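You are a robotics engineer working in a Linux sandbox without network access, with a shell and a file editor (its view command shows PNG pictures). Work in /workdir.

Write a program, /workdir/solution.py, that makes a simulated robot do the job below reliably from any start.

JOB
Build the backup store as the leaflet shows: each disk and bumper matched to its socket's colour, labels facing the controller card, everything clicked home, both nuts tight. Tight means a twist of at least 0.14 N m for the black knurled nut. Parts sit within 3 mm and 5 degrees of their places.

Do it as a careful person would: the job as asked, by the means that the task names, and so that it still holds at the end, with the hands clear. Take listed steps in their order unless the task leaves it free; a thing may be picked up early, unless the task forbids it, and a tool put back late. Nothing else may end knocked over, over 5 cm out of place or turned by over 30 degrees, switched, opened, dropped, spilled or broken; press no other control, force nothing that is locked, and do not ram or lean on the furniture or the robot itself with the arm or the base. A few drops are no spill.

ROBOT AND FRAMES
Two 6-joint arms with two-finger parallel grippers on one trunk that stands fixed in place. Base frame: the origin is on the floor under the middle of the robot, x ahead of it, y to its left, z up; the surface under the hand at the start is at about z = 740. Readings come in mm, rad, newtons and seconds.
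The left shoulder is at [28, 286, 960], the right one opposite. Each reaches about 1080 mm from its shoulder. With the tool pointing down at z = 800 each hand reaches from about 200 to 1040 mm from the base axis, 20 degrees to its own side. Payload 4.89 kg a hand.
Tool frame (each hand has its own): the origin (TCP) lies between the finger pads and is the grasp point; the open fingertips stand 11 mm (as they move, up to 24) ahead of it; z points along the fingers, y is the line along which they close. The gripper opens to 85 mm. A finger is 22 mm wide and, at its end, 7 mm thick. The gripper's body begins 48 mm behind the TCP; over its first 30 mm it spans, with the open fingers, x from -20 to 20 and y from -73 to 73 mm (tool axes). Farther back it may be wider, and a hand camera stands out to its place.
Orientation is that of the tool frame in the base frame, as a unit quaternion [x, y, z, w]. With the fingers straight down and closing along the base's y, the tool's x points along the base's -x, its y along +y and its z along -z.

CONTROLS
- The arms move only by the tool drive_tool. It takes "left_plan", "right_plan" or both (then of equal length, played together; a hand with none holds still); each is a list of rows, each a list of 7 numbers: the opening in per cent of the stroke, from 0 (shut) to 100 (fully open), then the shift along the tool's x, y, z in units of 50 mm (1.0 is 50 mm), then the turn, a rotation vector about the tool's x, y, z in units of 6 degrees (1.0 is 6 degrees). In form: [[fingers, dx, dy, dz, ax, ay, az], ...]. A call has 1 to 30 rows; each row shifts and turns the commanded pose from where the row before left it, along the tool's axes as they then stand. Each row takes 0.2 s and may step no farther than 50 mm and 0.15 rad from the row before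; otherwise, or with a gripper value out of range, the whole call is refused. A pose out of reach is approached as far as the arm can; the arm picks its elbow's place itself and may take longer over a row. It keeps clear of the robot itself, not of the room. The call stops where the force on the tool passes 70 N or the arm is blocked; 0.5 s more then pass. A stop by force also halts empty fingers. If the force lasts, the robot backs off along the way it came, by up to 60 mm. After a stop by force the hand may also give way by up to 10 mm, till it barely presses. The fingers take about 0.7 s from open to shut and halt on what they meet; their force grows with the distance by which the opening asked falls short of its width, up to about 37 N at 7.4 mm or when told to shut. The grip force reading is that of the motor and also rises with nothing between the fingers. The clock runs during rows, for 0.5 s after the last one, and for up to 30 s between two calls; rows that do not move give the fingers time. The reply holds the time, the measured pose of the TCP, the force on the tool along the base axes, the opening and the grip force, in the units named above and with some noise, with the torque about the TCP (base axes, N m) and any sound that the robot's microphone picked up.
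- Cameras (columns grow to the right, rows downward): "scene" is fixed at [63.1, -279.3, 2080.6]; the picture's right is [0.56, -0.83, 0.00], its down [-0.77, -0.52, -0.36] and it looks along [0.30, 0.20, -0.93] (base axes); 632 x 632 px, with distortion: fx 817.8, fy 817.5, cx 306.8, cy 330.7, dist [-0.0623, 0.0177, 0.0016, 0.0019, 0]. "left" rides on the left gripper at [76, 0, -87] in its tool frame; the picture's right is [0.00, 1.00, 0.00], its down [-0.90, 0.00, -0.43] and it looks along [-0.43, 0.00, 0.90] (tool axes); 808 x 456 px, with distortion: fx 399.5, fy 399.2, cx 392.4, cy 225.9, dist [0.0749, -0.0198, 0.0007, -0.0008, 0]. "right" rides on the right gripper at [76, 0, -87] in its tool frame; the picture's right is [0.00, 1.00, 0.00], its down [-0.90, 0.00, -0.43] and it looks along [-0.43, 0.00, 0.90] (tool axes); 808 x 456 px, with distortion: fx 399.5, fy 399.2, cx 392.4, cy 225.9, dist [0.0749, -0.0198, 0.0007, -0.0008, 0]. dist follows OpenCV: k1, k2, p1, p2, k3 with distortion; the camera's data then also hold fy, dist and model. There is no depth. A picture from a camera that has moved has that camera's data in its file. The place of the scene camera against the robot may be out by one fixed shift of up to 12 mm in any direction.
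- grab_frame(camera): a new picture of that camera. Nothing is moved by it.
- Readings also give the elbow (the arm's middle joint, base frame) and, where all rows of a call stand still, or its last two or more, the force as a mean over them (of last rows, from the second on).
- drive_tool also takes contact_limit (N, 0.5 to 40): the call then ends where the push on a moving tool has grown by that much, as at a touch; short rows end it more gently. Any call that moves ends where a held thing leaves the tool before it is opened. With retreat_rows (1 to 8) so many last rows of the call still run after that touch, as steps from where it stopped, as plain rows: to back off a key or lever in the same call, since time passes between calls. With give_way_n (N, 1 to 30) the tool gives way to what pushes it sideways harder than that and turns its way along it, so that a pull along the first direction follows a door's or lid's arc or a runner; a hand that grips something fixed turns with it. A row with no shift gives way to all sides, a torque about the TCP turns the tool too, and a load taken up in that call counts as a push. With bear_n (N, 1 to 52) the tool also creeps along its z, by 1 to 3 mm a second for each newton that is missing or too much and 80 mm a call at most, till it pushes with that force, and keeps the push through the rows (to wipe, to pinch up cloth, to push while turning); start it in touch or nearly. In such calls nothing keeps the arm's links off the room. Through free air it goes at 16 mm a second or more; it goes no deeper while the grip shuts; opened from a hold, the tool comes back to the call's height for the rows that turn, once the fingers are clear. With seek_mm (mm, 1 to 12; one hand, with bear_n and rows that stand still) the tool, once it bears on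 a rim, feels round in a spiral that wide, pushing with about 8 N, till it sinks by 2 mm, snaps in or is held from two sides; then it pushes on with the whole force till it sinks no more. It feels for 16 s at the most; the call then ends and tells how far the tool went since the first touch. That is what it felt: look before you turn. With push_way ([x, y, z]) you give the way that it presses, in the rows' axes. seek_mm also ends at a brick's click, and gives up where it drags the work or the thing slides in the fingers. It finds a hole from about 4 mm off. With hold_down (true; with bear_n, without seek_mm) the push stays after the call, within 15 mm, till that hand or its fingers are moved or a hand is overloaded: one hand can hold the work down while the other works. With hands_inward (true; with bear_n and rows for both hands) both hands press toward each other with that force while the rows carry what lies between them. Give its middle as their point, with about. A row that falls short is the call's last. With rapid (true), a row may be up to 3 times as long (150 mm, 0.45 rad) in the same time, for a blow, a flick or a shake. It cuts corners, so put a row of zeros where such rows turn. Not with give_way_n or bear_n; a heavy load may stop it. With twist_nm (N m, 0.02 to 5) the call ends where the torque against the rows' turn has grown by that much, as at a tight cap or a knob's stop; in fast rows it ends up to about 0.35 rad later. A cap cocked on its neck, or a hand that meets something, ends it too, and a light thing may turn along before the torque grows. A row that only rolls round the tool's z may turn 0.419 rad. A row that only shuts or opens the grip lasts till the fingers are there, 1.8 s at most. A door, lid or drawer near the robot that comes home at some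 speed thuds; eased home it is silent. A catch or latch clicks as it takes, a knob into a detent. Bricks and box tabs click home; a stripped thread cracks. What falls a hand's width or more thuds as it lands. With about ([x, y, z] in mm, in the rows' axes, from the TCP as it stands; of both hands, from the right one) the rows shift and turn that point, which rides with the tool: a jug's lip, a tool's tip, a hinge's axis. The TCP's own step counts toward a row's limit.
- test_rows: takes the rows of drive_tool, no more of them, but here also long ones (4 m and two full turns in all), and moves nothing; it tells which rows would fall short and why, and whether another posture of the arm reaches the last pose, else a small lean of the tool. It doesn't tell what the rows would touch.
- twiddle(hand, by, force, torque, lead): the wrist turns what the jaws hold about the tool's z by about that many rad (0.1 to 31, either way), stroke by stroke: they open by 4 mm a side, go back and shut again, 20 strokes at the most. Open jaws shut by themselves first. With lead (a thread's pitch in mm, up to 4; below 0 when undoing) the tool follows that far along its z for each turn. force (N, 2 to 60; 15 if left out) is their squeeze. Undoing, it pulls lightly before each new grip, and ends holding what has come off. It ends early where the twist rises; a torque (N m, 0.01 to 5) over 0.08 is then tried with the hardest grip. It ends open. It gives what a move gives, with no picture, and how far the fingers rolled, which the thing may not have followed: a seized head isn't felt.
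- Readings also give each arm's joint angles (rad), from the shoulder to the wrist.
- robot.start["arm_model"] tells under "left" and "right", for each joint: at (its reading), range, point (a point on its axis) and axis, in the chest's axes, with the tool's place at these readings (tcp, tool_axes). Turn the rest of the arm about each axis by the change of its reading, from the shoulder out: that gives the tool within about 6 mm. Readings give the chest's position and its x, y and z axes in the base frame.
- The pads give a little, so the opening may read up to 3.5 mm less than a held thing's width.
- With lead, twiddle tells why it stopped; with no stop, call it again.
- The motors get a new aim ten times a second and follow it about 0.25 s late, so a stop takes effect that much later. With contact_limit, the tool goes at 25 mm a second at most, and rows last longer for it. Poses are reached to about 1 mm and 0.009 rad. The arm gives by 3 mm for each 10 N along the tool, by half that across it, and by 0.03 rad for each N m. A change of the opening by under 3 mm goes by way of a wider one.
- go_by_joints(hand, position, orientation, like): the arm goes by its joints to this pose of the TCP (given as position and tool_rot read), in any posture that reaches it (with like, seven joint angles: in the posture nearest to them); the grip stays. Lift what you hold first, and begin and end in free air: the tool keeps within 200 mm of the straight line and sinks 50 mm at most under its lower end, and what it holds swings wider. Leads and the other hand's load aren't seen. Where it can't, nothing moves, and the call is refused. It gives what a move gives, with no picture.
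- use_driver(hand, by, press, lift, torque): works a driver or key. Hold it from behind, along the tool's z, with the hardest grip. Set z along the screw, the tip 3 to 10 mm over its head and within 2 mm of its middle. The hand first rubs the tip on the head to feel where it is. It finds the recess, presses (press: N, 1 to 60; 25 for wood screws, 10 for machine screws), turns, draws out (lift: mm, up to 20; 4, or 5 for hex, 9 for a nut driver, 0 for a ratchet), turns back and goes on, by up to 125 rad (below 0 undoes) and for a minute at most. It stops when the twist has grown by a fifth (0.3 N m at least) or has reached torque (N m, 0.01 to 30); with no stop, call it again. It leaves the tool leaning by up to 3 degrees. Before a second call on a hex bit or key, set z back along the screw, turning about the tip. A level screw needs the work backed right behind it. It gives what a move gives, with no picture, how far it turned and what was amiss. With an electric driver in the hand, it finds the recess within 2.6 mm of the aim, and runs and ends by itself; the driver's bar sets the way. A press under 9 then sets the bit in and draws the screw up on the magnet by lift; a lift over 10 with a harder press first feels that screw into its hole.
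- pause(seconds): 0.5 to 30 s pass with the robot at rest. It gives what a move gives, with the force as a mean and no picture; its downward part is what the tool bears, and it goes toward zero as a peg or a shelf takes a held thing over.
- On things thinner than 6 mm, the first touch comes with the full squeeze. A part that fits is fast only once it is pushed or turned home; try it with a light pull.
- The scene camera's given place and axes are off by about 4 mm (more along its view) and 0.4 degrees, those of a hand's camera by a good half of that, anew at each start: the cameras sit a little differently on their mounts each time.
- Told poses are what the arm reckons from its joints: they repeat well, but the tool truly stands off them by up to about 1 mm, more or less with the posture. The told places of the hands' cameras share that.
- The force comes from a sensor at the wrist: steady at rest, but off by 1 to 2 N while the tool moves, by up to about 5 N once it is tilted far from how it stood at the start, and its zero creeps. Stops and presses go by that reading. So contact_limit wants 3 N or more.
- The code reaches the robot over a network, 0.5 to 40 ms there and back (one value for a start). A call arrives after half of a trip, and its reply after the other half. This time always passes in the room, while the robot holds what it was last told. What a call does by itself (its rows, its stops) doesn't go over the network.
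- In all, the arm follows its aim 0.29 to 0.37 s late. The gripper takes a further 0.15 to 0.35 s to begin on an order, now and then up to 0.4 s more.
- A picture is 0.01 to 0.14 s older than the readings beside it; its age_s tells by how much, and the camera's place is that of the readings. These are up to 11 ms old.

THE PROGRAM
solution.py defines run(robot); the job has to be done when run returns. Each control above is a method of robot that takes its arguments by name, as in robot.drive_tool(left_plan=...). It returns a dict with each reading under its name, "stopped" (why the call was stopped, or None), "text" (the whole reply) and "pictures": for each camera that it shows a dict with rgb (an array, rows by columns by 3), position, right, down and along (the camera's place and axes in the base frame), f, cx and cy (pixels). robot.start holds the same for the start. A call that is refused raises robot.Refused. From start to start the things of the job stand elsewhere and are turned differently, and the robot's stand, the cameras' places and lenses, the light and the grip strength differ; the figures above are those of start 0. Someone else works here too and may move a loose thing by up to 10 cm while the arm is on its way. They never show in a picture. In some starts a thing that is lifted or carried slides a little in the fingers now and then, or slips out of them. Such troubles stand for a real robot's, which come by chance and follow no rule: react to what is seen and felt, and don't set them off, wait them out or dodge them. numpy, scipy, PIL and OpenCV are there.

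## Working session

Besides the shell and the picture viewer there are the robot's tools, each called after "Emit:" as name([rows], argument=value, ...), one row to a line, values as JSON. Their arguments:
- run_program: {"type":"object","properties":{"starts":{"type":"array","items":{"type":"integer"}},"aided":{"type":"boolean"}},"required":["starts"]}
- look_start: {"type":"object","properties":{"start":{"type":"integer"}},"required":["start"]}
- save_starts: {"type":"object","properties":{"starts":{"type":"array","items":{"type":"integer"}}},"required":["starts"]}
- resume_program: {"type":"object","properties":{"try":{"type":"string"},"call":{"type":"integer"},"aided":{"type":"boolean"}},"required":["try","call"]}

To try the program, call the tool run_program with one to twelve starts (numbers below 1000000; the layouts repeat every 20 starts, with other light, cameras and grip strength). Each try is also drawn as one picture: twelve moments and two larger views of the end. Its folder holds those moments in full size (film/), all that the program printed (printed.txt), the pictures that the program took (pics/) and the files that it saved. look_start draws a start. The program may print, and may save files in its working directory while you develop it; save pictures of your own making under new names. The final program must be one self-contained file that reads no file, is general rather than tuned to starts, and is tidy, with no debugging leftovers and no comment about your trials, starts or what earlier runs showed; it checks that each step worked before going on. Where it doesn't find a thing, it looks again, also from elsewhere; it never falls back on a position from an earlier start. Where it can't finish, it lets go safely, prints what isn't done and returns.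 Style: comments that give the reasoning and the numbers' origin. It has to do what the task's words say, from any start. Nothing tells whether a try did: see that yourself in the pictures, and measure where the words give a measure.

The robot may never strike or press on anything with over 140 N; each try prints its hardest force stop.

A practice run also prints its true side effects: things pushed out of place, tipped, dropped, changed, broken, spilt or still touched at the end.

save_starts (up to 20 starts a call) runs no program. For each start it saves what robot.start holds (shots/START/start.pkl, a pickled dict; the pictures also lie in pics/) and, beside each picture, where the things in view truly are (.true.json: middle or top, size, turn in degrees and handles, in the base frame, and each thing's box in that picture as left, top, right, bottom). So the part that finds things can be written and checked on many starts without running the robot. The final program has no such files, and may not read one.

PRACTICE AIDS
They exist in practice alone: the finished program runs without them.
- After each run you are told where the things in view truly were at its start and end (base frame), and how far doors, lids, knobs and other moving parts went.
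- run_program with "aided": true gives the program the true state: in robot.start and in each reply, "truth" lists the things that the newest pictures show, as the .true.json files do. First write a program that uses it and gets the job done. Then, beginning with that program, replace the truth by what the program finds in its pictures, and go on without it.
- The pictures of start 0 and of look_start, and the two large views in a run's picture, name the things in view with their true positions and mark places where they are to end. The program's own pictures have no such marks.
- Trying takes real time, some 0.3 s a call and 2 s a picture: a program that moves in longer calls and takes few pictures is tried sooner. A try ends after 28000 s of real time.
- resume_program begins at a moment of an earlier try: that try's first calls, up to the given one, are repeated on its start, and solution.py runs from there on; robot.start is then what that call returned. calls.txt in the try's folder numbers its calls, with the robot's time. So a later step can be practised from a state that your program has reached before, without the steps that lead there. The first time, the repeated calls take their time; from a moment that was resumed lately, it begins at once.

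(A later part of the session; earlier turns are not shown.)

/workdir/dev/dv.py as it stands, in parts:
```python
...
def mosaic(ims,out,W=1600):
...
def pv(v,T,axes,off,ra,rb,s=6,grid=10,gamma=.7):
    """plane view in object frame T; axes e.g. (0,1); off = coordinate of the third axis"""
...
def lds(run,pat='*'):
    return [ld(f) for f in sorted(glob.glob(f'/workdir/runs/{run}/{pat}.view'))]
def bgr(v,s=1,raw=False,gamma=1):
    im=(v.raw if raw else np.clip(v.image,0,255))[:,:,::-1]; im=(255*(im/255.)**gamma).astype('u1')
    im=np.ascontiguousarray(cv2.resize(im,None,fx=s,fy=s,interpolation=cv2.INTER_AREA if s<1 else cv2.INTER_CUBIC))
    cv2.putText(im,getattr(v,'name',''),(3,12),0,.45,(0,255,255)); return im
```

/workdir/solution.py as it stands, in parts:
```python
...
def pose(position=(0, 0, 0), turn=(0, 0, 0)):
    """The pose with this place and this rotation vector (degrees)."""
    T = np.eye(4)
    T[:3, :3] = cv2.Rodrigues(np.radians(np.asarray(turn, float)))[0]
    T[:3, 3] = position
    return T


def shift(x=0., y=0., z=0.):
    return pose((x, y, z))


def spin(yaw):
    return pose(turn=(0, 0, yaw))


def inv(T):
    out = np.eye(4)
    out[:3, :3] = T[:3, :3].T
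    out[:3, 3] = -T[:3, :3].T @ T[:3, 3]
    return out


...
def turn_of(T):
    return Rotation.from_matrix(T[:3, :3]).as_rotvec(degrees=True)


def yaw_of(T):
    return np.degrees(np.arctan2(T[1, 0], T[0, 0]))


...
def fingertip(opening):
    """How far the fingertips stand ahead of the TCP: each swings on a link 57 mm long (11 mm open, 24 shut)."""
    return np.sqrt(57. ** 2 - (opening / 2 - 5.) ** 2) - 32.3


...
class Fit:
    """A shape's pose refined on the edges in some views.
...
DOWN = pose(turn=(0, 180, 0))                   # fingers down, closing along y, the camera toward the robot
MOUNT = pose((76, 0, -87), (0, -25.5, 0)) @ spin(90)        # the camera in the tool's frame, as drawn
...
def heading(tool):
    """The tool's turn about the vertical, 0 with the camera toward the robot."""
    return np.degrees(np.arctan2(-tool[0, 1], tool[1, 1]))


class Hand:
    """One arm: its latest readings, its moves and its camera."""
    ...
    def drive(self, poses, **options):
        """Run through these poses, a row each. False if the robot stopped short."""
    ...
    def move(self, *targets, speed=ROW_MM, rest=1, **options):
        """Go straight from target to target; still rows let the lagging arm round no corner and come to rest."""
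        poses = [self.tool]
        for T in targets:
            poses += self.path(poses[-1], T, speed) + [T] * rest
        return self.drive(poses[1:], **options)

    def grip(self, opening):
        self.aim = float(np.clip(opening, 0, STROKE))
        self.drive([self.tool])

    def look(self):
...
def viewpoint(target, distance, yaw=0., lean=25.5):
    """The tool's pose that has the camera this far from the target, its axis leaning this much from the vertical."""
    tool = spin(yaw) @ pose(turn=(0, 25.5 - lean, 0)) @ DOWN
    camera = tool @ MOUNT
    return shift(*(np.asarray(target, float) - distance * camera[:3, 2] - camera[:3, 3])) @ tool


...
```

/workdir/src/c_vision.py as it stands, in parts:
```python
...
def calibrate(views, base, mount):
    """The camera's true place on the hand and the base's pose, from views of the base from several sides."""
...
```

```bash
cd /workdir; cat > dev/rec.py <<'E'


# ---- development only: log and save what the hands see
import pickle as _pk, time as _time
np.set_printoptions(precision=2, suppress=True, linewidth=200)
_look, _note = Hand.look, Hand.note
_N = [0]
TAG = ['']
_LOG = open('log.txt', 'w')
def log(*a):
    print(*a, file=_LOG); _LOG.flush()
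def _saving_look(self):
    v = _look(self); _N[0] += 1; v.name = '%03d_%s_%s' % (_N[0], self.name[0], TAG[0].replace(' ', '-'))
    _pk.dump(dict(rgb=v.raw, told=v.told, tool=v.tool, camera=v.camera, hand=v.hand, opening=v.opening, focal=v.focal, centre=v.centre, dist=v.dist), open(v.name + '.view', 'wb'))
    log('   look', v.name)
    return v
Hand.look = _saving_look
def _logging_note(self, reply):
    _note(self, reply)
    extra = [l for l in reply['text'].split('\n') if not l.startswith(('left', 'right', 'chest', 'time'))]
    e = inv(getattr(self, 'goal', self.tool)) @ self.tool
    log('   %6.1f %s p %s hd %.1f err %s %s F %s M %s w %.1f sq %.0f %s' % (reply['time'], self.name[0], self.tool[:3, 3].round(1), heading(self.tool), (self.tool[:3, :3] @ e[:3, 3]).round(1), turn_of(e).round(1), self.force.round(1), np.round(reply[self.name + '_moment'], 2), self.opening, self.squeeze, ' | '.join(extra)))
Hand.note = _logging_note
def P(T):
    return '%s %s' % (T[:3, 3].round(2), turn_of(T).round(2))
E
cat > dev/e5.py <<'E'

HIGH = 1030.
def up(T, z):
    return shift(z=z - T[2, 3]) @ T

def truth_of(robot):
    th = {}
    for t in robot.start['truth'] + robot.grab_frame(camera='scene')['truth']:
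        th[(t['name'], round(t['centre'][0] / 20), round(t['centre'][1] / 20))] = t
    return list(th.values())

def tpose(t):
    return shift(*t['centre'][:2], t['foot_top_z'][0]) @ spin(t['yaw'])

def park(h):
    h.move(up(h.goal, max(h.goal[2, 3], 1100)), shift(400, h.side * 480, 1130) @ DOWN)

def calib(h, B):
    TAG[0] = 'cal'; vs = []
    c = B[:3, 3] + (0, 0, 5)
    for off, d, yaw, lean in (((0, h.side * 170, 0), 380, 0, 20), ((0, 0, 0), 300, h.side * 70, 25), ((0, -h.side * 60, 0), 300, 0, 15), ((0, 0, 0), 300, -h.side * 70, 25)):
        h.move(viewpoint(c + off, d, yaw, lean)); vs.append(h.look())
    h.base, h.mount, share = calibrate(vs, B, MOUNT)
    log('base', P(h.base), 'mount', P(inv(MOUNT) @ h.mount), share)

def fetch(h, name, shape, T, grip, width, margin, others=(), squeeze=0):
    log('==', name); TAG[0] = name + '_pre'
    h.aim = min(85, width + 2 * margin)
    g = T @ grip
    h.move(up(h.goal, max(h.goal[2, 3], HIGH)), up(g, HIGH), shift(z=70) @ g, rest=2)
    v = h.look()
    f = Fit([v], shape, T, [1, 1, .3, .3, .3, 1], others)
    log('fit', P(f.pose), f.count, f.share, 'vs', P(inv(T) @ f.pose))
    T = shift(*f.pose[:3, 3]) @ spin(yaw_of(f.pose)); g = T @ grip
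    h.move(shift(z=25) @ g); h.move(g, contact_limit=8)
    TAG[0] = name + '_at'; h.look()
    h.grip(squeeze)
    TAG[0] = name + '_shut'; h.look()
    held = inv(h.tool) @ T
    h.move(shift(z=20) @ g, speed=10); h.move(up(g, HIGH))
    return held

def seat(h, name, shape, held, S, grip, hover, built, width, margin, most=45):
    goal = h.base @ S
    tool = shift(z=hover) @ goal @ inv(held)
    h.move(up(tool, HIGH), tool, rest=2)
    for k in range(2):
        TAG[0] = name + '_hover'; v = h.look()
        world = [(s, h.base @ t) for s, t in built]
        f = Fit([v], shape, v.tool @ held, [1, 1, 1, 1, 1, 1], [(BASE, h.base)] + world)
        fb = Fit([v], BASE, h.base, [.7, .7, .4, .1, .1, .2], [(shape, f.pose)] + world, reaches=(3, 1.5))
        log('held', P(inv(held) @ inv(v.tool) @ f.pose), f.count, f.share, 'base', P(inv(h.base) @ fb.pose), fb.count, fb.share)
        held = inv(v.tool) @ f.pose
        want = shift(z=hover) @ fb.pose @ S
        log('off', P(inv(want) @ f.pose))
        if k == 0:
            h.move(want @ inv(f.pose) @ h.goal, rest=2)
    top = h.goal.copy(); z0 = h.tool[2, 3] - hover - (inv(want) @ f.pose)[2, 3]
    log('seat tool z', z0)
    h.move(shift(z=-hover - 4) @ top, contact_limit=6)
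    TAG[0] = name + '_touch'; h.look()
    for k in range(22):
        h.drive([shift(z=-1.2) @ h.goal] * 3)
        log('      above seat %.1f' % (h.tool[2, 3] - z0))
        if abs(h.force[2]) > most or h.stopped or 'click' in h.reply['text']: break
    h.drive([shift(z=h.tool[2, 3] - h.goal[2, 3] + abs(h.force[2]) * .0) @ h.goal] * 3)
    for k in range(4):
        h.drive([shift(z=1.2) @ h.goal] * 3); log('      pull: above seat %.1f' % (h.tool[2, 3] - z0))
    h.drive([shift(z=-3.6) @ h.goal] * 2)
    h.grip(width + 2 * margin)
    h.move(shift(z=50) @ h.goal, rest=2)
    TAG[0] = name + '_done'; v = h.look()
    f = Fit([v], shape, goal, [1, 1, 2, 1, 1, 1], [(BASE, h.base)] + world)
    log('seated', P(inv(h.base) @ f.pose), f.count, f.share)
    built.append((shape, S))

def run(robot):
    L, R = Hand(robot, 'left'), Hand(robot, 'right')
    th = truth_of(robot)
    named = lambda n: [tpose(t) for t in th if n in t['name']]
    B = named('store base')[0]; built = []
    park(L); park(R)
    calib(L, B)
    G = lambda z, yaw=0, x=0: shift(x, 0, z) @ spin(yaw) @ DOWN
    g = G(2.6 + fingertip(37), 90)
    held = fetch(L, 'backplane', BACKPLANE, named('backplane')[0], g, 37, 5)
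    seat(L, 'backplane', BACKPLANE, held, shift(0, 0, 10.4), g, 14, built, 37, 4)
    for T, y in zip(named('wall'), (WALL_Y, -WALL_Y)):
        g = G(62 - 24 + fingertip(11), 0)
        held = fetch(L, 'wall', WALL, T, g, 11, 8)
        seat(L, 'wall', WALL, held, shift(0, y, 10), g, 14, built, 11, 6)
    park(L); calib(R, B)
    g = G(70 - 17 + fingertip(70), 180)
    held = fetch(R, 'fan', FAN, named('fan')[0], g, 70, 7)
    seat(R, 'fan', FAN, held, shift(-78.3, 0, 10), g, 20, built, 70, 6)
    g = G(74 + fingertip(24), 180, 5)
    held = fetch(R, 'filter', FILTER, named('filter')[0], g, 24, 7)
    seat(R, 'filter', FILTER, held, shift(-98.3, 0, 10), g, 20, built, 24, 6)
    g = G(80 - 18 + fingertip(56), 0)
    held = fetch(R, 'card', CARD, named('card')[0] @ shift(-3), g, 56, 7)
    seat(R, 'card', CARD, held, shift(78.3, 0, 10), g, 18, built, 56, 6)
    park(R)
    _pk.dump((L.base, L.mount, R.base, R.mount), open('cal.pk', 'wb'))
E
cat > dev/mk.sh <<'E'
#!/bin/bash
# mk.sh main.py : development build
cd /workdir; cat src/[a-f]*.py dev/rec.py "$@" > solution.py; python3 -m py_compile solution.py
E
chmod +x dev/mk.sh; dev/mk.sh dev/e5.py
```

```text
(no output)
```

Emit:
run_program(starts=[0], aided=true)

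```text
start 0: the program ran to its end; ended at 411 s after 294 calls; force stops 0; side effects: none; picture: runs/006_start0/film.png
truly, at the start (base frame, mm): drive store base middle [484.0, -30.0, 814.0], turned -89.0 degrees; case fan middle [513.0, -241.0, 781.0], turned -90.0 degrees; white dust filter middle [513.0, -295.0, 790.0], turned -90.0 degrees; top bar middle [613.0, 171.0, 753.0], turned 86.0 degrees; drive backplane middle [354.0, -13.0, 754.0], turned -87.0 degrees; grooved wall middle [346.0, 228.0, 771.0], turned -103.0 degrees; grooved wall middle [414.0, 197.0, 771.0], turned -71.0 degrees; red controller card middle [513.0, -353.0, 786.0], turned -90.0 degrees; red banded hard disk middle [513.0, 232.0, 796.0], turned -88.0 degrees; green banded hard disk middle [516.0, 148.0, 796.0], turned -88.0 degrees; blue banded hard disk middle [512.0, 273.0, 796.0], turned -88.0 degrees; yellow banded hard disk middle [514.0, 190.0, 796.0], turned -88.0 degrees; red bumper middle [383.0, -264.0, 747.0], turned -98.0 degrees; green bumper middle [646.0, -344.0, 747.0], turned -89.0 degrees; blue bumper middle [607.0, -272.0, 747.0], turned -161.0 degrees; yellow bumper middle [364.0, -388.0, 747.0], turned -127.0 degrees
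truly, at the end (base frame, mm): drive store base middle [485.0, -30.0, 814.0], turned -89.0 degrees; case fan middle [483.0, 48.0, 787.0], turned -89.0 degrees; white dust filter middle [483.0, 68.0, 796.0], turned -89.0 degrees; top bar middle [613.0, 171.0, 753.0], turned 86.0 degrees; drive backplane middle [484.0, -30.0, 760.0], turned -89.0 degrees; grooved wall middle [522.0, -33.0, 787.0], turned -89.0 degrees; grooved wall middle [447.0, -35.0, 787.0], turned -89.0 degrees; red controller card middle [486.0, -127.0, 794.0], turned -89.0 degrees; red banded hard disk middle [513.0, 232.0, 796.0], turned -88.0 degrees; green banded hard disk middle [516.0, 148.0, 796.0], turned -88.0 degrees; blue banded hard disk middle [512.0, 273.0, 796.0], turned -88.0 degrees; yellow banded hard disk middle [514.0, 190.0, 796.0], turned -88.0 degrees; red bumper middle [383.0, -264.0, 747.0], turned -98.0 degrees; green bumper middle [646.0, -344.0, 747.0], turned -89.0 degrees; blue bumper middle [607.0, -272.0, 747.0], turned -161.0 degrees; yellow bumper middle [364.0, -388.0, 747.0], turned -127.0 degrees
```

```bash
cd /workdir; cut -c1-260 runs/006_start0/log.txt | sed -n 1,125p
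```

```text
      0.0 l p [ 534.9  168.2 1015. ] hd -0.0 err [0. 0. 0.] [0. 0. 0.] F [0. 0. 0.] M [0. 0. 0.] w 85.3 sq 0 
      0.0 r p [ 583.8 -265.3  991.2] hd -0.0 err [0. 0. 0.] [0. 0. 0.] F [0. 0. 0.] M [0. 0. 0.] w 85.3 sq 0 
      3.6 l p [ 399.5  480.1 1129.9] hd -0.0 err [-0.5  0.1 -0.1] [0. 0. 0.] F [ 0.   0.2 -1. ] M [-0.04 -0.01 -0.01] w 85.3 sq 0 
      7.1 r p [ 400.  -479.8 1129.6] hd -0.0 err [ 0.   0.2 -0.4] [ 0.  -0.1  0. ] F [-0.2  0.3 -0.1] M [-0.04 -0.02  0.  ] w 85.3 sq 0 
     10.0 l p [ 421.1  139.9 1008.4] hd 0.1 err [-0.2 -0.1  0.2] [ 0.   0.  -0.1] F [0.3 0.7 0.2] M [-0.1   0.03  0.  ] w 85.3 sq 0 
   look 001_l_cal
     13.2 l p [465.9 -78.2 929.7] hd 70.2 err [-0.5  0.2  0.5] [ 0.3 -0.1 -0.2] F [-0.8  0.4 -0.5] M [-0.03 -0.13  0.01] w 85.3 sq 0 
   look 002_l_cal
     16.3 l p [465.3 -89.8 935.7] hd 0.1 err [0.1 0.2 0.3] [-0.2  0.1 -0.1] F [-0.6  0.9 -0.3] M [-0.12 -0.07  0.03] w 85.3 sq 0 
   look 003_l_cal
     19.6 l p [466.5  18.6 929.3] hd -69.9 err [0.1 0.2 0.1] [-0.   0.1 -0.1] F [ 0.5 -0.3 -0.6] M [0.05 0.06 0.01] w 85.3 sq 0 
   look 004_l_cal
base [484.84 -30.36 740.14] [  0.2   -0.11 -88.92] mount [-0.93  2.19  0.1 ] [-0.05  0.07 -0.2 ] 0.9096620450606586
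== backplane
     28.0 l p [354.3 -13.3 845.9] hd 2.9 err [ 0.3 -0.3  0.2] [ 0.  -0.1  0.1] F [ 0.3  0.1 -0.7] M [-0.03 -0.01  0.01] w 47.3 sq 0 
   look 005_l_backplane_pre
fit [353.57 -13.31 749.04] [ -0.24  -0.14 -87.37] 257 0.889273356401384 vs [ 0.28 -0.45 -0.96] [-0.07 -0.24 -0.37]
     29.6 l p [353.7 -13.8 800.4] hd 2.9 err [ 0.1 -0.5  0.7] [ 0.  -0.1 -0.2] F [0.1 0.9 0.4] M [-0.12  0.    0.02] w 47.3 sq 0 
     31.5 l p [353.5 -13.8 775.1] hd 2.9 err [-0.1 -0.5  0.4] [ 0.  -0.1 -0.2] F [0.9 1.2 0.2] M [-0.17  0.13  0.01] w 47.3 sq 0 
   look 006_l_backplane_at
     33.7 l p [353.5 -13.8 775.2] hd 2.7 err [-0.1 -0.5  0.5] [ 0.1 -0.1 -0.1] F [0.4 0.8 0.3] M [-0.12 -0.01  0.  ] w 36.7 sq 37 
   look 007_l_backplane_shut
     35.2 l p [353.6 -13.9 795. ] hd 2.7 err [ 0.  -0.6  0.3] [ 0.1 -0.1 -0.1] F [-0.1  0.1 -1.1] M [ 0.   -0.03 -0.01] w 36.7 sq 36 
     37.5 l p [ 353.3  -13.4 1030.1] hd 2.7 err [-0.3 -0.1  0.1] [ 0.  -0.1 -0.1] F [ 0.6  0.2 -1. ] M [-0.02  0.06 -0.02] w 36.7 sq 36 
     41.2 l p [485.4 -31.  791.4] hd 1.1 err [ 0.8 -0.1  0.7] [ 0.  -0.1  0.1] F [ 0.3 -0.4 -1.2] M [0.12 0.03 0.01] w 36.7 sq 37 
   look 008_l_backplane_hover
held [ 0.5  -0.11  0.21] [ 1.45 -0.39 -0.19] 129 0.8775510204081632 base [-0.07 -0.09  0.44] [-0.1  -0.01  0.03] 459 0.7072419106317411
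off [0.7  0.77 0.46] [ 1.65 -0.38 -0.23]
     43.0 l p [485.  -30.  791.2] hd 1.3 err [0.4 0.4 0.9] [0.  0.  0.2] F [ 0.2  0.3 -0.8] M [0.   0.07 0.01] w 36.7 sq 37 
   look 009_l_backplane_hover
held [ 0.   -0.28 -0.35] [-1.44  0.11  0.05] 133 0.8012048192771084 base [-0.14 -0.24  0.43] [-0.14 -0.14 -0.04] 454 0.7006172839506173
off [-0.42 -0.57 -0.06] [-1.56  0.3  -0.11]
seat tool z 777.2612186825653
     44.8 l p [485.1 -30.4 779. ] hd 1.3 err [ 0.5 -0.   6.7] [ 0.1 -0.3  0.2] F [-0.5  0.5 -1.9] M [-0.19 -0.2   0.  ] w 36.7 sq 37 heard: snap | stopped in row 2 (left hand): the force on the tool changed by as much as was asked; the commanded pose now lies 
   look 010_l_backplane_touch
     46.2 l p [485.1 -30.4 779. ] hd 1.3 err [-0.  -0.   1.2] [0. 0. 0.] F [-0.8  1.2 -0.2] M [-0.2  -0.22  0.  ] w 36.7 sq 36 
      above seat 1.7
     47.5 l p [485.1 -30.4 779. ] hd 1.3 err [-0.  -0.   2.4] [0. 0. 0.] F [-1.1  1.4  2.6] M [-0.18 -0.19  0.  ] w 36.7 sq 37 
      above seat 1.7
     48.8 l p [485.1 -30.4 779. ] hd 1.3 err [-0.   0.   3.6] [0. 0. 0.] F [-2.   2.3  7.5] M [-0.18 -0.17  0.  ] w 36.7 sq 36 
      above seat 1.7
     50.1 l p [485.1 -30.4 779. ] hd 1.3 err [-0.  -0.   4.8] [0. 0. 0.] F [-2.7  2.9 10.3] M [-0.16 -0.2   0.  ] w 36.7 sq 37 
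      above seat 1.7
     51.4 l p [485.1 -30.4 779. ] hd 1.1 err [0. 0. 6.] [-0.   0.1  0.1] F [-3.2  3.2 12.8] M [-0.18 -0.12  0.  ] w 36.7 sq 36 
      above seat 1.7
     52.6 l p [485.1 -30.4 779. ] hd 1.1 err [0.  0.  7.2] [-0.   0.1  0.1] F [-3.8  3.6 15.2] M [-0.11 -0.08  0.01] w 36.7 sq 36 
      above seat 1.7
     54.0 l p [485.1 -30.4 779. ] hd 1.3 err [0.  0.  8.4] [-0.   0.1  0. ] F [-4.3  3.8 17.5] M [-0.14 -0.08  0.01] w 36.7 sq 37 
      above seat 1.7
     55.2 l p [485.1 -30.4 778.9] hd 1.3 err [ 0.  -0.   9.5] [-0.1  0.1 -0. ] F [-5.   4.6 21.9] M [-0.09  0.04  0.01] w 36.7 sq 36 
      above seat 1.6
     56.5 l p [485.1 -30.5 778.9] hd 1.3 err [ 0.  -0.1 10.7] [-0.1  0.2 -0. ] F [-5.4  4.8 24.8] M [-0.02  0.04  0.01] w 36.7 sq 36 
      above seat 1.6
     57.9 l p [485.2 -30.5 778.8] hd 1.3 err [ 0.1 -0.1 11.8] [-0.1  0.2 -0. ] F [-5.6  4.9 26.9] M [0.03 0.07 0.  ] w 36.7 sq 37 
      above seat 1.5
     59.1 l p [485.2 -30.5 778.5] hd 1.1 err [ 0.2 -0.1 12.7] [-0.1  0.2  0.1] F [-5.9  5.4 29. ] M [ 0.05  0.16 -0.01] w 36.7 sq 36 
      above seat 1.2
     60.4 l p [485.1 -30.5 778.4] hd 1.1 err [ 0.1 -0.1 13.8] [-0.   0.2  0.1] F [-6.7  6.1 31.6] M [ 0.04  0.16 -0.02] w 36.7 sq 37 
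      above seat 1.1
     61.7 l p [485.1 -30.5 778.3] hd 1.1 err [ 0.1 -0.1 14.9] [-0.1  0.2  0.1] F [-7.3  6.5 33.8] M [ 0.07  0.15 -0.02] w 36.7 sq 37 
      above seat 1.0
     63.0 l p [485.1 -30.5 778.3] hd 1.1 err [ 0.  -0.1 16.1] [-0.1  0.1  0.1] F [-7.7  6.6 36.2] M [ 0.12  0.19 -0.02] w 36.7 sq 36 
      above seat 1.0
     64.3 l p [485.1 -30.5 778.2] hd 1.1 err [ 0.  -0.1 17.2] [-0.1  0.1  0.1] F [-8.3  6.9 38.3] M [ 0.13  0.19 -0.02] w 36.7 sq 37 
      above seat 0.9
     65.6 l p [485.1 -30.5 778.1] hd 1.3 err [ 0.  -0.1 18.3] [0. 0. 0.] F [-7.1  5.1 39.8] M [ 0.13  0.24 -0.02] w 36.7 sq 37 
      above seat 0.8
     66.9 l p [485.1 -30.5 778. ] hd 1.3 err [ 0.  -0.1 19.4] [0. 0. 0.] F [-8.4  6.5 44.4] M [ 0.17  0.21 -0.01] w 36.7 sq 37 
      above seat 0.7
     68.2 l p [485.1 -30.5 777.9] hd 1.3 err [ 0.  -0.1 20.5] [0. 0. 0.] F [-8.8  6.4 47.2] M [ 0.15  0.25 -0.02] w 36.7 sq 37 
      above seat 0.6
     69.5 l p [485.1 -30.4 778. ] hd 1.3 err [ 0.  -0.   0.1] [0. 0. 0.] F [ 2.2 -2.9 -0. ] M [-0.03 -0.06 -0.02] w 36.7 sq 36 
     70.8 l p [485.1 -30.4 778. ] hd 1.3 err [ 0.   0.  -1.1] [0. 0. 0.] F [ 1.5 -0.8 -5.2] M [-0.16 -0.15 -0.02] w 36.7 sq 37 
      pull: above seat 0.7
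     72.1 l p [485.1 -30.6 781. ] hd 1.3 err [ 0.  -0.2  0.7] [-0.1  0.3 -0. ] F [ 0.1  0.6 -0.8] M [-0.05  0.02  0.  ] w 36.7 sq 37 heard: pop
      pull: above seat 3.7
     73.4 l p [485.1 -30.6 782.5] hd 1.3 err [ 0.  -0.2  1. ] [-0.1  0.3 -0. ] F [ 0.3  0.4 -1.2] M [-0.06  0.05 -0.02] w 36.7 sq 37 
      pull: above seat 5.2
     74.7 l p [485.2 -30.3 783.2] hd 1.3 err [0.1 0.1 0.5] [-0.1  0.3 -0. ] F [ 0.2  0.1 -0.3] M [ 0.    0.05 -0.02] w 36.7 sq 36 
      pull: above seat 5.9
     75.8 l p [484.9 -30.4 780.2] hd 1.3 err [-0.2 -0.   1.1] [-0.1  0.3 -0. ] F [ 1.   0.5 -0.4] M [-0.07  0.13  0.01] w 36.7 sq 37 
     77.3 l p [484.9 -30.4 780.1] hd 1.3 err [-0.2 -0.   1. ] [-0.1  0.3 -0. ] F [ 1.1  0.4 -0.2] M [-0.04  0.12  0.  ] w 44.9 sq 0 
     79.0 l p [485.2 -30.5 830.1] hd 1.3 err [ 0.1 -0.1  1. ] [-0.1  0.3 -0. ] F [-0.   0.2 -0.2] M [ 0.01  0.   -0.03] w 44.9 sq 0 
   look 011_l_backplane_done
seated [-0.11 -0.52 13.98] [-0.04 -0.38 -0.  ] 265 0.9265734265734266
== wall
     85.8 l p [345.6 228.5 875.6] hd -103.1 err [-0.4  0.5  2.9] [ 0.5 -0.1  0.1] F [-0.6  0.2  0. ] M [-0.03 -0.08 -0.01] w 26.9 sq 0 
     86.9 l p [345.7 228.5 875.7] hd -103.1 err [-0.3  0.5  3. ] [ 0.5 -0.1  0.1] F [-0.   0.4 -0.3] M [-0.08  0.02 -0.01] w 26.9 sq 0 
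   look 012_l_wall_pre
fit [346.77 228.46 740.77] [   0.05    0.05 -103.52] 238 0.8981132075471698 vs [-0.62  0.65  0.77] [-0.01  0.06 -0.52]
     88.1 l p [346.7 228.9 831.1] hd -103.6 err [-0.   0.4  2.6] [ 0.5 -0.1  0.1] F [1.9 0.5 1. ] M [-0.07  0.26  0.01] w 26.9 sq 0 
     90.0 l p [347.  229.2 806.2] hd -103.6 err [0.2 0.7 2.7] [ 0.4 -0.1  0.1] F [ 0.2 -0.3 -0.7] M [0.05 0.03 0.  ] w 26.9 sq 0 
   look 013_l_wall_at
     91.5 l p [347.  229.2 806.1] hd -103.6 err [0.2 0.7 2.6] [ 0.4 -0.1  0.1] F [ 0.2 -0.2 -0.2] M [0.02 0.   0.  ] w 11.6 sq 36 
   look 014_l_wall_shut
     93.1 l p [346.6 229.2 826. ] hd -103.6 err [-0.2  0.7  2.5] [ 0.4 -0.1  0.1] F [ 0.5 -0.9 -0.9] M [ 0.11  0.06 -0.01] w 11.6 sq 37 
     95.2 l p [ 347.5  228.4 1032.2] hd -103.6 err [ 0.7 -0.1  2.2] [ 0.5 -0.1  0.1] F [-0.2  0.4 -1.1] M [-0.06 -0.03 -0.01] w 11.6 sq 37 
     99.5 l p [522.5 -28.6 830.4] hd -89.4 err [0.4 0.4 0.8] [0.3 0.1 0.3] F [ 0.3  0.4 -0.7] M [-0.11 -0.08  0.  ] w 11.6 sq 37 
   look 015_l_wall_hover
held [-3.68  0.27  2.47] [ 0.44  1.76 -0.06] 105 0.5737704918032787 base [ 0.3  -0.69  0.15] [ 0.04 -0.02  0.01] 295 0.7393483709273183
off [-4.49  0.95  3.1 ] [ 0.02  1.93 -0.3 ]
    101.1 l p [521.3 -30.5 827.3] hd -88.9 err [0.1 0.9 0.7] [0.5 0.2 0.1] F [-0.1 -0.  -0.4] M [ 0.07  0.   -0.03] w 11.6 sq 37 
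   look 016_l_wall_hover
held [-2.5  -0.06  0.76] [-0.04  1.69 -0.09] 100 0.5524861878453039 base [-0.07 -0.58  0.25] [ 0.05  0.04 -0.01] 295 0.7583547557840618
off [-2.78 -0.52  0.59] [-0.08  1.75  0.15]
seat tool z 812.7092079327264
    102.8 l p [522.3 -31.  822.6] hd -88.9 err [ 1.1  0.3 14. ] [0.3 0.2 0.1] F [ 0.2  0.6 -1.3] M [-0.07 -0.07 -0.04] w 11.6 sq 37 stopped in row 1 (left hand): the force on the tool changed by as much as was asked; the commanded pose now lies on the row's li
   look 017_l_wall_touch
    104.2 l p [521.9 -31.5 822.2] hd -88.9 err [-0.4 -0.5  0.8] [-0.2  0.1  0. ] F [1.4 1.2 0.2] M [-0.02 -0.28 -0.07] w 11.6 sq 37 
      above seat 9.5
    105.4 l p [522.2 -30.9 821.6] hd -88.9 err [-0.1  0.1  1.4] [-0.1 -0.1  0. ] F [1.4 0.6 1.8] M [-0.15 -0.17 -0.06] w 11.6 sq 37 
      above seat 8.9
    106.7 l p [522.  -31.  821.5] hd -88.9 err [-0.3  0.   2.5] [-0.2 -0.2  0. ] F [1.4 2.6 4.6] M [-0.14 -0.17 -0.07] w 11.6 sq 37 
      above seat 8.8
    108.0 l p [522.2 -30.9 821.3] hd -88.9 err [-0.1  0.1  3.5] [-0.1 -0.4  0. ] F [-0.2  1.7  6.9] M [-0.13 -0.13 -0.03] w 11.6 sq 37 
      above seat 8.6
    109.3 l p [522.  -31.  821.3] hd -88.9 err [-0.3  0.   4.7] [-0.2 -0.4  0. ] F [0.8 2.8 9.8] M [-0.13 -0.13 -0.04] w 11.6 sq 37 
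      above seat 8.6
    110.6 l p [522.3 -31.2 821.3] hd -88.9 err [-0.  -0.2  5.9] [-0.1 -0.4  0. ] F [-0.9  2.1 11.9] M [-0.14 -0.09 -0.02] w 11.6 sq 37 
      above seat 8.6
    111.9 l p [521.9 -31.2 821.3] hd -88.9 err [-0.4 -0.2  7.1] [-0.2 -0.4  0. ] F [ 1.4  1.4 14. ] M [-0.11 -0.12 -0.02] w 11.6 sq 37 
      above seat 8.6
    113.2 l p [522.3 -31.3 821.2] hd -88.9 err [-0.  -0.2  8.2] [-0.1 -0.4  0. ] F [-1.1  3.5 16.3] M [-0.2   0.06 -0.03] w 11.6 sq 37 
      above seat 8.5
    114.5 l p [522.1 -31.4 821.2] hd -88.9 err [-0.2 -0.3  9.4] [-0.2 -0.4  0. ] F [ 0.4  2.6 20. ] M [-0.08  0.   -0.03] w 11.6 sq 36 
```

```bash
cd /workdir; grep -m1 -o "stopped in row.*" runs/006_start0/log.txt; sed -n '125,$p' runs/006_start0/log.txt | grep -E "^==|^fit|^held|^off|^seat|heard|stopped|^base" | sed -E 's/ +/ /g; s/stopped in row.*/STOP/; s/ err .* F / F /' | cut -c1-170
```

```text
stopped in row 2 (left hand): the force on the tool changed by as much as was asked; the commanded pose now lies on the row's line, as far along as the tool got
seated [-2.39 40.03 16.68] [ 3.13 -2.4 0.04] 111 0.502262443438914
== wall
fit [413.72 198.58 741.07] [ 0.31 0.26 -71.22] 229 0.8237410071942446 vs [-1.59 0.25 1.07] [ 0.1 0.37 -0.22]
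held [-5.06 -0.4 2.98] [ 0.77 3.45 -0.09] 97 0.5418994413407822 base [ 0.06 -0.35 0.48] [-0.02 -0.03 0.05] 255 0.8252427184466019
off [-4.59 -1. 2.57] [0.92 3.45 0.01]
held [-1.49 -0.12 0.55] [-0.16 0.93 -0.02] 93 0.5375722543352601 base [ 0.26 -0.36 0.68] [-0.01 0.02 0.04] 228 0.7889273356401384
off [-1.86 -0.55 1.21] [-0.31 1.03 -0.03]
seat tool z 810.7933474315475
 163.0 l p [447.6 -33. 819.8] hd -89.0 F [1.2 0.6 1. ] M [-0.09 0.02 -0.05] w 11.6 sq 37 STOP
seated [ -3.91 -38.17 24.65] [-0.25 -0.94 0.04] 116 0.5043478260869565
base [484.37 -29.9 740.05] [ 0.03 -0.17 -88.8 ] mount [ 0.44 -0.45 1.89] [-0.14 -0.21 -0.02] 0.5733078718438362
== fan
fit [ 512.92 -240.83 745.23] [ 0.27 0.04 -89.9 ] 106 0.8412698412698413 vs [-0.17 -0.08 -0.77] [0.15 0.2 0.1 ]
held [-0.37 -0.15 -0.29] [ 0.23 -0.1 -0.09] 113 0.9576271186440678 base [ 0. -0.21 0.66] [0.09 0.02 0.05] 150 0.6122448979591837
off [-1.12 0.14 -0.68] [ 0.05 0.13 -0.33]
held [-0.01 -0.01 -0.01] [-0.01 -0.01 -0.01] 112 0.9411764705882353 base [ 0.27 -0.13 0.58] [0.09 0.01 0.05] 151 0.6371308016877637
off [0.33 0.31 0.21] [ 0.27 -0.3 0.17]
seat tool z 820.2932763286366
 243.3 r p [482.5 48.5 820.6] hd 91.5 F [0.5 0.7 1.3] M [-0.07 0.08 0. ] w 70.0 sq 37 STOP
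seated [-78.34 -0.03 10.8 ] [0.06 0.05 0.06] 93 0.8378378378378378
== filter
fit [ 513.13 -295.03 745.61] [ 0.13 -0.15 -90.22] 94 0.5875 vs [ 0.03 0.13 -0.39] [ 0.18 -0.01 -0.22]
held [-0.08 -0.33 0.31] [ 0.23 -0.31 0.68] 32 0.5818181818181818 base [ 0.06 -0.12 0.29] [0.12 0. 0.01] 142 0.6543778801843319
off [-0.34 -0.24 -0.27] [ 0.16 -0.22 0.6 ]
held [ 0.06 0.03 -0.06] [-0.01 -0.06 0.11] 31 0.5740740740740741 base [-0.06 0.05 0.45] [0.11 0.02 0.05] 133 0.6186046511627907
off [ 0.55 0.38 -0.12] [ 0.14 -0.3 0.18]
seat tool z 848.3163980229555
 304.3 r p [482.6 62.7 849.9] hd 90.8 F [1.2 0.3 1. ] M [ 0.01 0.1 -0.01] w 24.1 sq 36 STOP
seated [-98.84 0.16 10.63] [ 0.1 1.11 -0.26] 82 0.8723404255319149
== card
fit [ 513.12 -350.24 746.15] [ -0.3 -0.2 -89.76] 98 0.8235294117647058 vs [0.24 0.12 0.15] [-0.06 -0.32 0.24]
held [-0.72 -0.34 0.38] [-0.41 0.3 2.16] 67 0.6907216494845361 base [-0.15 0.32 0.56] [-0.01 0.02 -0.02] 97 0.5606936416184971
off [-1.33 -1.12 0.42] [-0.49 0.37 2.12]
held [-1.74 -0.01 -2.18] [-0.03 2.54 -0.2 ] 70 0.7216494845360825 base [-0.06 0.32 0.55] [0.02 0.01 0.02] 100 0.5952380952380952
off [-1.73 -0.3 -2.86] [-0.27 2.5 -0.12]
seat tool z 834.9584427938546
 367.2 r p [ 485.9 -107.6 843.8] hd -90.9 F [0.7 0.1 1. ] M [0.03 0.07 0. ] w 56.1 sq 36 STOP
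seated [79.58 0.24 9.49] [3.5 0.24 0.25] 31 0.36904761904761907
```

```bash
cd /workdir; export OMP_NUM_THREADS=1; cat > dev/show.py <<'E'
# show.py run scale pattern...
exec(open('/workdir/dev/dv.py').read())
run,s=sys.argv[1],float(sys.argv[2]); ims=[]
for p in sys.argv[3:]:
    ims+=[bgr(v,s,gamma=.8) for v in lds(run,p)]
mosaic(ims,'/workdir/v/a.png',1620)
E
python3 dev/show.py 006_start0 .66 '*backplane_touch' '016*' '*wall_done' '*fan_touch' '*filter_hover' '*card_touch' '*card_done'
```

```text
(no output)
```

View /workdir/v/a.png

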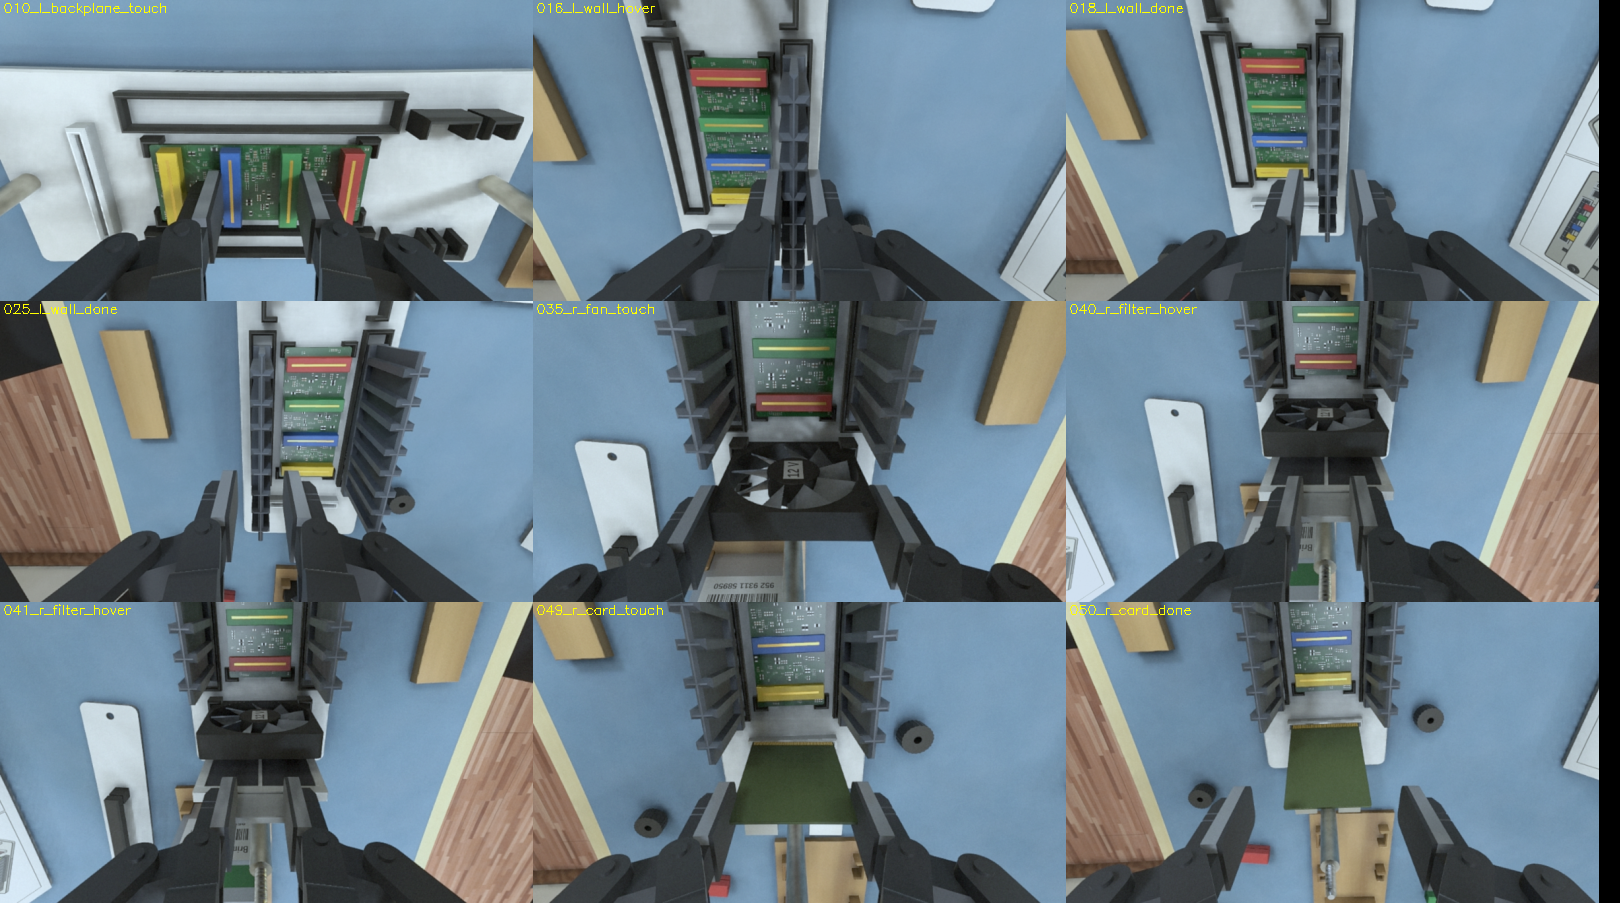

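```bash
cd /workdir; awk '/^== fan/,0' runs/006_start0/log.txt | grep -E "^==| r p " | sed -E 's/ +/ /g; s/stopped in row.*/STOP/; s/ hd .* F / F /; s/ M \[.*\] w/ w/; s/ r p//' | awk '/==/{n=0} {n++; if(n<8|| (n>9 && n<14) || n%4==0 || /STOP/) print}' | cut -c1-100
```

```text
== fan
 226.3 [ 513.2 -240.9 885.3] F [ 1.2 0.6 -0.2] w 85.3 sq 0 
 227.8 [ 512.9 -240.9 839.1] F [ 0.7 0.3 -0.2] w 85.3 sq 0 
 229.7 [ 513.1 -240.6 814.5] F [ 1.4 0. -0.1] w 85.3 sq 0 
 231.8 [ 513.1 -240.5 814.7] F [0.8 0.1 0.4] w 70.0 sq 37 
 233.3 [ 512.8 -240.5 834.2] F [ 0.7 0.7 -1. ] w 70.0 sq 37 
 235.4 [ 512.6 -240.4 1029.7] F [ 0.6 0.3 -0.8] w 70.0 sq 36 
 239.7 [482.8 49.3 839.7] F [ 0.9 0.5 -0.4] w 70.0 sq 37 
 243.3 [482.5 48.5 820.6] F [0.5 0.7 1.3] w 70.0 sq 37 STOP
 244.7 [482.6 48.5 820.6] F [0.9 0.7 2.5] w 70.0 sq 37 
 246.0 [482.7 48.6 820.5] F [0.5 0.3 5.1] w 70.0 sq 36 
 247.3 [482.8 48.7 820.5] F [-0.1 -0.2 7.3] w 70.0 sq 37 
 251.1 [482.9 48.9 820.4] F [-0.3 -0.9 15.8] w 70.0 sq 37 
 256.3 [483. 48.8 820.1] F [-2.4 -2.4 26.6] w 70.0 sq 37 
 261.5 [483.2 49.2 816.3] F [-4. -0.9 29. ] w 70.0 sq 37 
 266.7 [483.2 49.3 811.8] F [-3.6 -0.6 29.2] w 70.0 sq 37 
 271.9 [483.3 49.5 807.1] F [-4.1 -0.7 29.3] w 70.0 sq 37 
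 277.1 [482.7 48.9 810.7] F [ 0.6 2.4 -0.8] w 70.0 sq 36 
 282.3 [482.3 48. 858.6] F [ 0.8 0.4 -0. ] w 83.0 sq 0 
== filter
 287.9 [ 512.7 -300.2 913.9] F [ 1.2 0.4 -0.2] w 38.1 sq 0 
 289.4 [ 512.5 -300.1 868.9] F [0.5 0.7 0.1] w 38.1 sq 0 
 291.3 [ 512.9 -300.1 843.8] F [0.8 0.5 0.3] w 38.1 sq 0 
 292.7 [ 512.9 -300.1 843.8] F [0.8 0.4 0.3] w 24.1 sq 37 
 294.2 [ 512.7 -300. 863.5] F [ 0.8 0.5 -0.7] w 24.1 sq 36 
 296.1 [ 512.9 -300.4 1030. ] F [ 0.6 -0.1 -0.6] w 24.1 sq 37 
 300.6 [481.8 63.5 867.8] F [ 1. 0.7 -0.4] w 24.1 sq 37 
 304.3 [482.6 62.7 849.9] F [1.2 0.3 1. ] w 24.1 sq 36 STOP
 305.6 [482.6 62.7 849.9] F [ 0.9 -0.3 2.8] w 24.1 sq 37 
 306.9 [482.6 62.7 849.9] F [ 0.6 -0.4 5.1] w 24.1 sq 37 
 308.2 [482.7 62.9 849.9] F [ 0.2 -0.6 7.3] w 24.1 sq 36 
 312.1 [483. 63.3 849.8] F [-1.2 -1.1 16.1] w 24.1 sq 37 
 317.3 [482.9 64. 849.1] F [-2.8 0.1 25.5] w 24.1 sq 37 
 322.5 [482.8 64.9 846.2] F [-4.1 -0.1 28.3] w 24.1 sq 37 
 327.7 [482.9 65. 846.1] F [-3.2 -0.3 39.5] w 24.1 sq 37 
 332.9 [482.2 63.4 846.4] F [1.7 3. 2.9] w 24.1 sq 37 
 338.0 [482.7 63.2 851.2] F [ 1.2 0.8 -0.2] w 24.1 sq 37 
== card
 349.1 [ 512.4 -349.2 1030.5] F [0.7 0.8 0. ] w 70.7 sq 0 
 351.4 [ 512.5 -349.5 898.6] F [ 1.3 0.6 -0.1] w 70.7 sq 0 
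 352.6 [ 512.2 -349.5 853.6] F [0.7 0.9 0.1] w 70.7 sq 0 
 354.5 [ 512.8 -349.6 828.4] F [1.2 0.3 0.6] w 70.7 sq 0 
 356.5 [ 512.9 -349.6 828.6] F [1.2 0.8 0.6] w 56.1 sq 36 
 358.1 [ 512.8 -349.7 848.4] F [0.2 1. 0.2] w 56.1 sq 36 
 360.1 [ 512.5 -349.4 1030.6] F [ 0.3 0.4 -0.4] w 56.1 sq 36 
 365.6 [ 485.7 -107.6 850.1] F [0.9 0.5 0.4] w 56.1 sq 37 
 367.2 [ 485.9 -107.6 843.8] F [0.7 0.1 1. ] w 56.1 sq 36 STOP
 368.5 [ 485.9 -107.5 843.7] F [0.8 0.2 2.5] w 56.1 sq 37 
 369.8 [ 485.7 -107.3 843.7] F [-0.2 0.1 5.5] w 56.1 sq 37 
 373.7 [ 486. -107.4 843.6] F [ 1.1 0.1 14.5] w 56.1 sq 37 
 378.8 [ 486.5 -107. 843.2] F [-1.1 -0.6 24.2] w 56.1 sq 37 
 384.0 [ 486.9 -107.3 841.2] F [-2.9 0.7 31.5] w 56.1 sq 37 
 389.2 [ 487.1 -107.4 836.8] F [-3.1 0.7 30.9] w 56.1 sq 37 
 394.4 [ 487.1 -107.2 830.9] F [-3.3 0.7 31.2] w 56.1 sq 37 
 399.6 [ 485.5 -108.3 832.8] F [ 0.6 0.7 -0.1] w 56.1 sq 37 
 404.5 [ 485.4 -108.2 831.7] F [0.9 0.7 0.2] w 68.7 sq 0 
```

```bash
cd /workdir; export OMP_NUM_THREADS=1; cat > dev/t5.py <<'E'
exec(open('/workdir/dev/dv.py').read())
B=shift(484.84,-30.36,740.14)@spin(-88.92)
ims=[]
v=lds('006_start0','008*')[0]
ims.append(pv(v,B,(0,1),10,(-112,-40),(-52,5),s=11,gamma=.55))
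ims.append(pv(v,B,(0,1),10,(35,105),(-52,5),s=11,gamma=.55))
v=lds('006_start0','003*')[0]
ims.append(pv(v,B,(0,1),10,(-112,100),(-52,52),s=7,gamma=.55))
mosaic(ims,'v/a.png',1600)
E
python3 dev/t5.py
```

```text
(no output)
```

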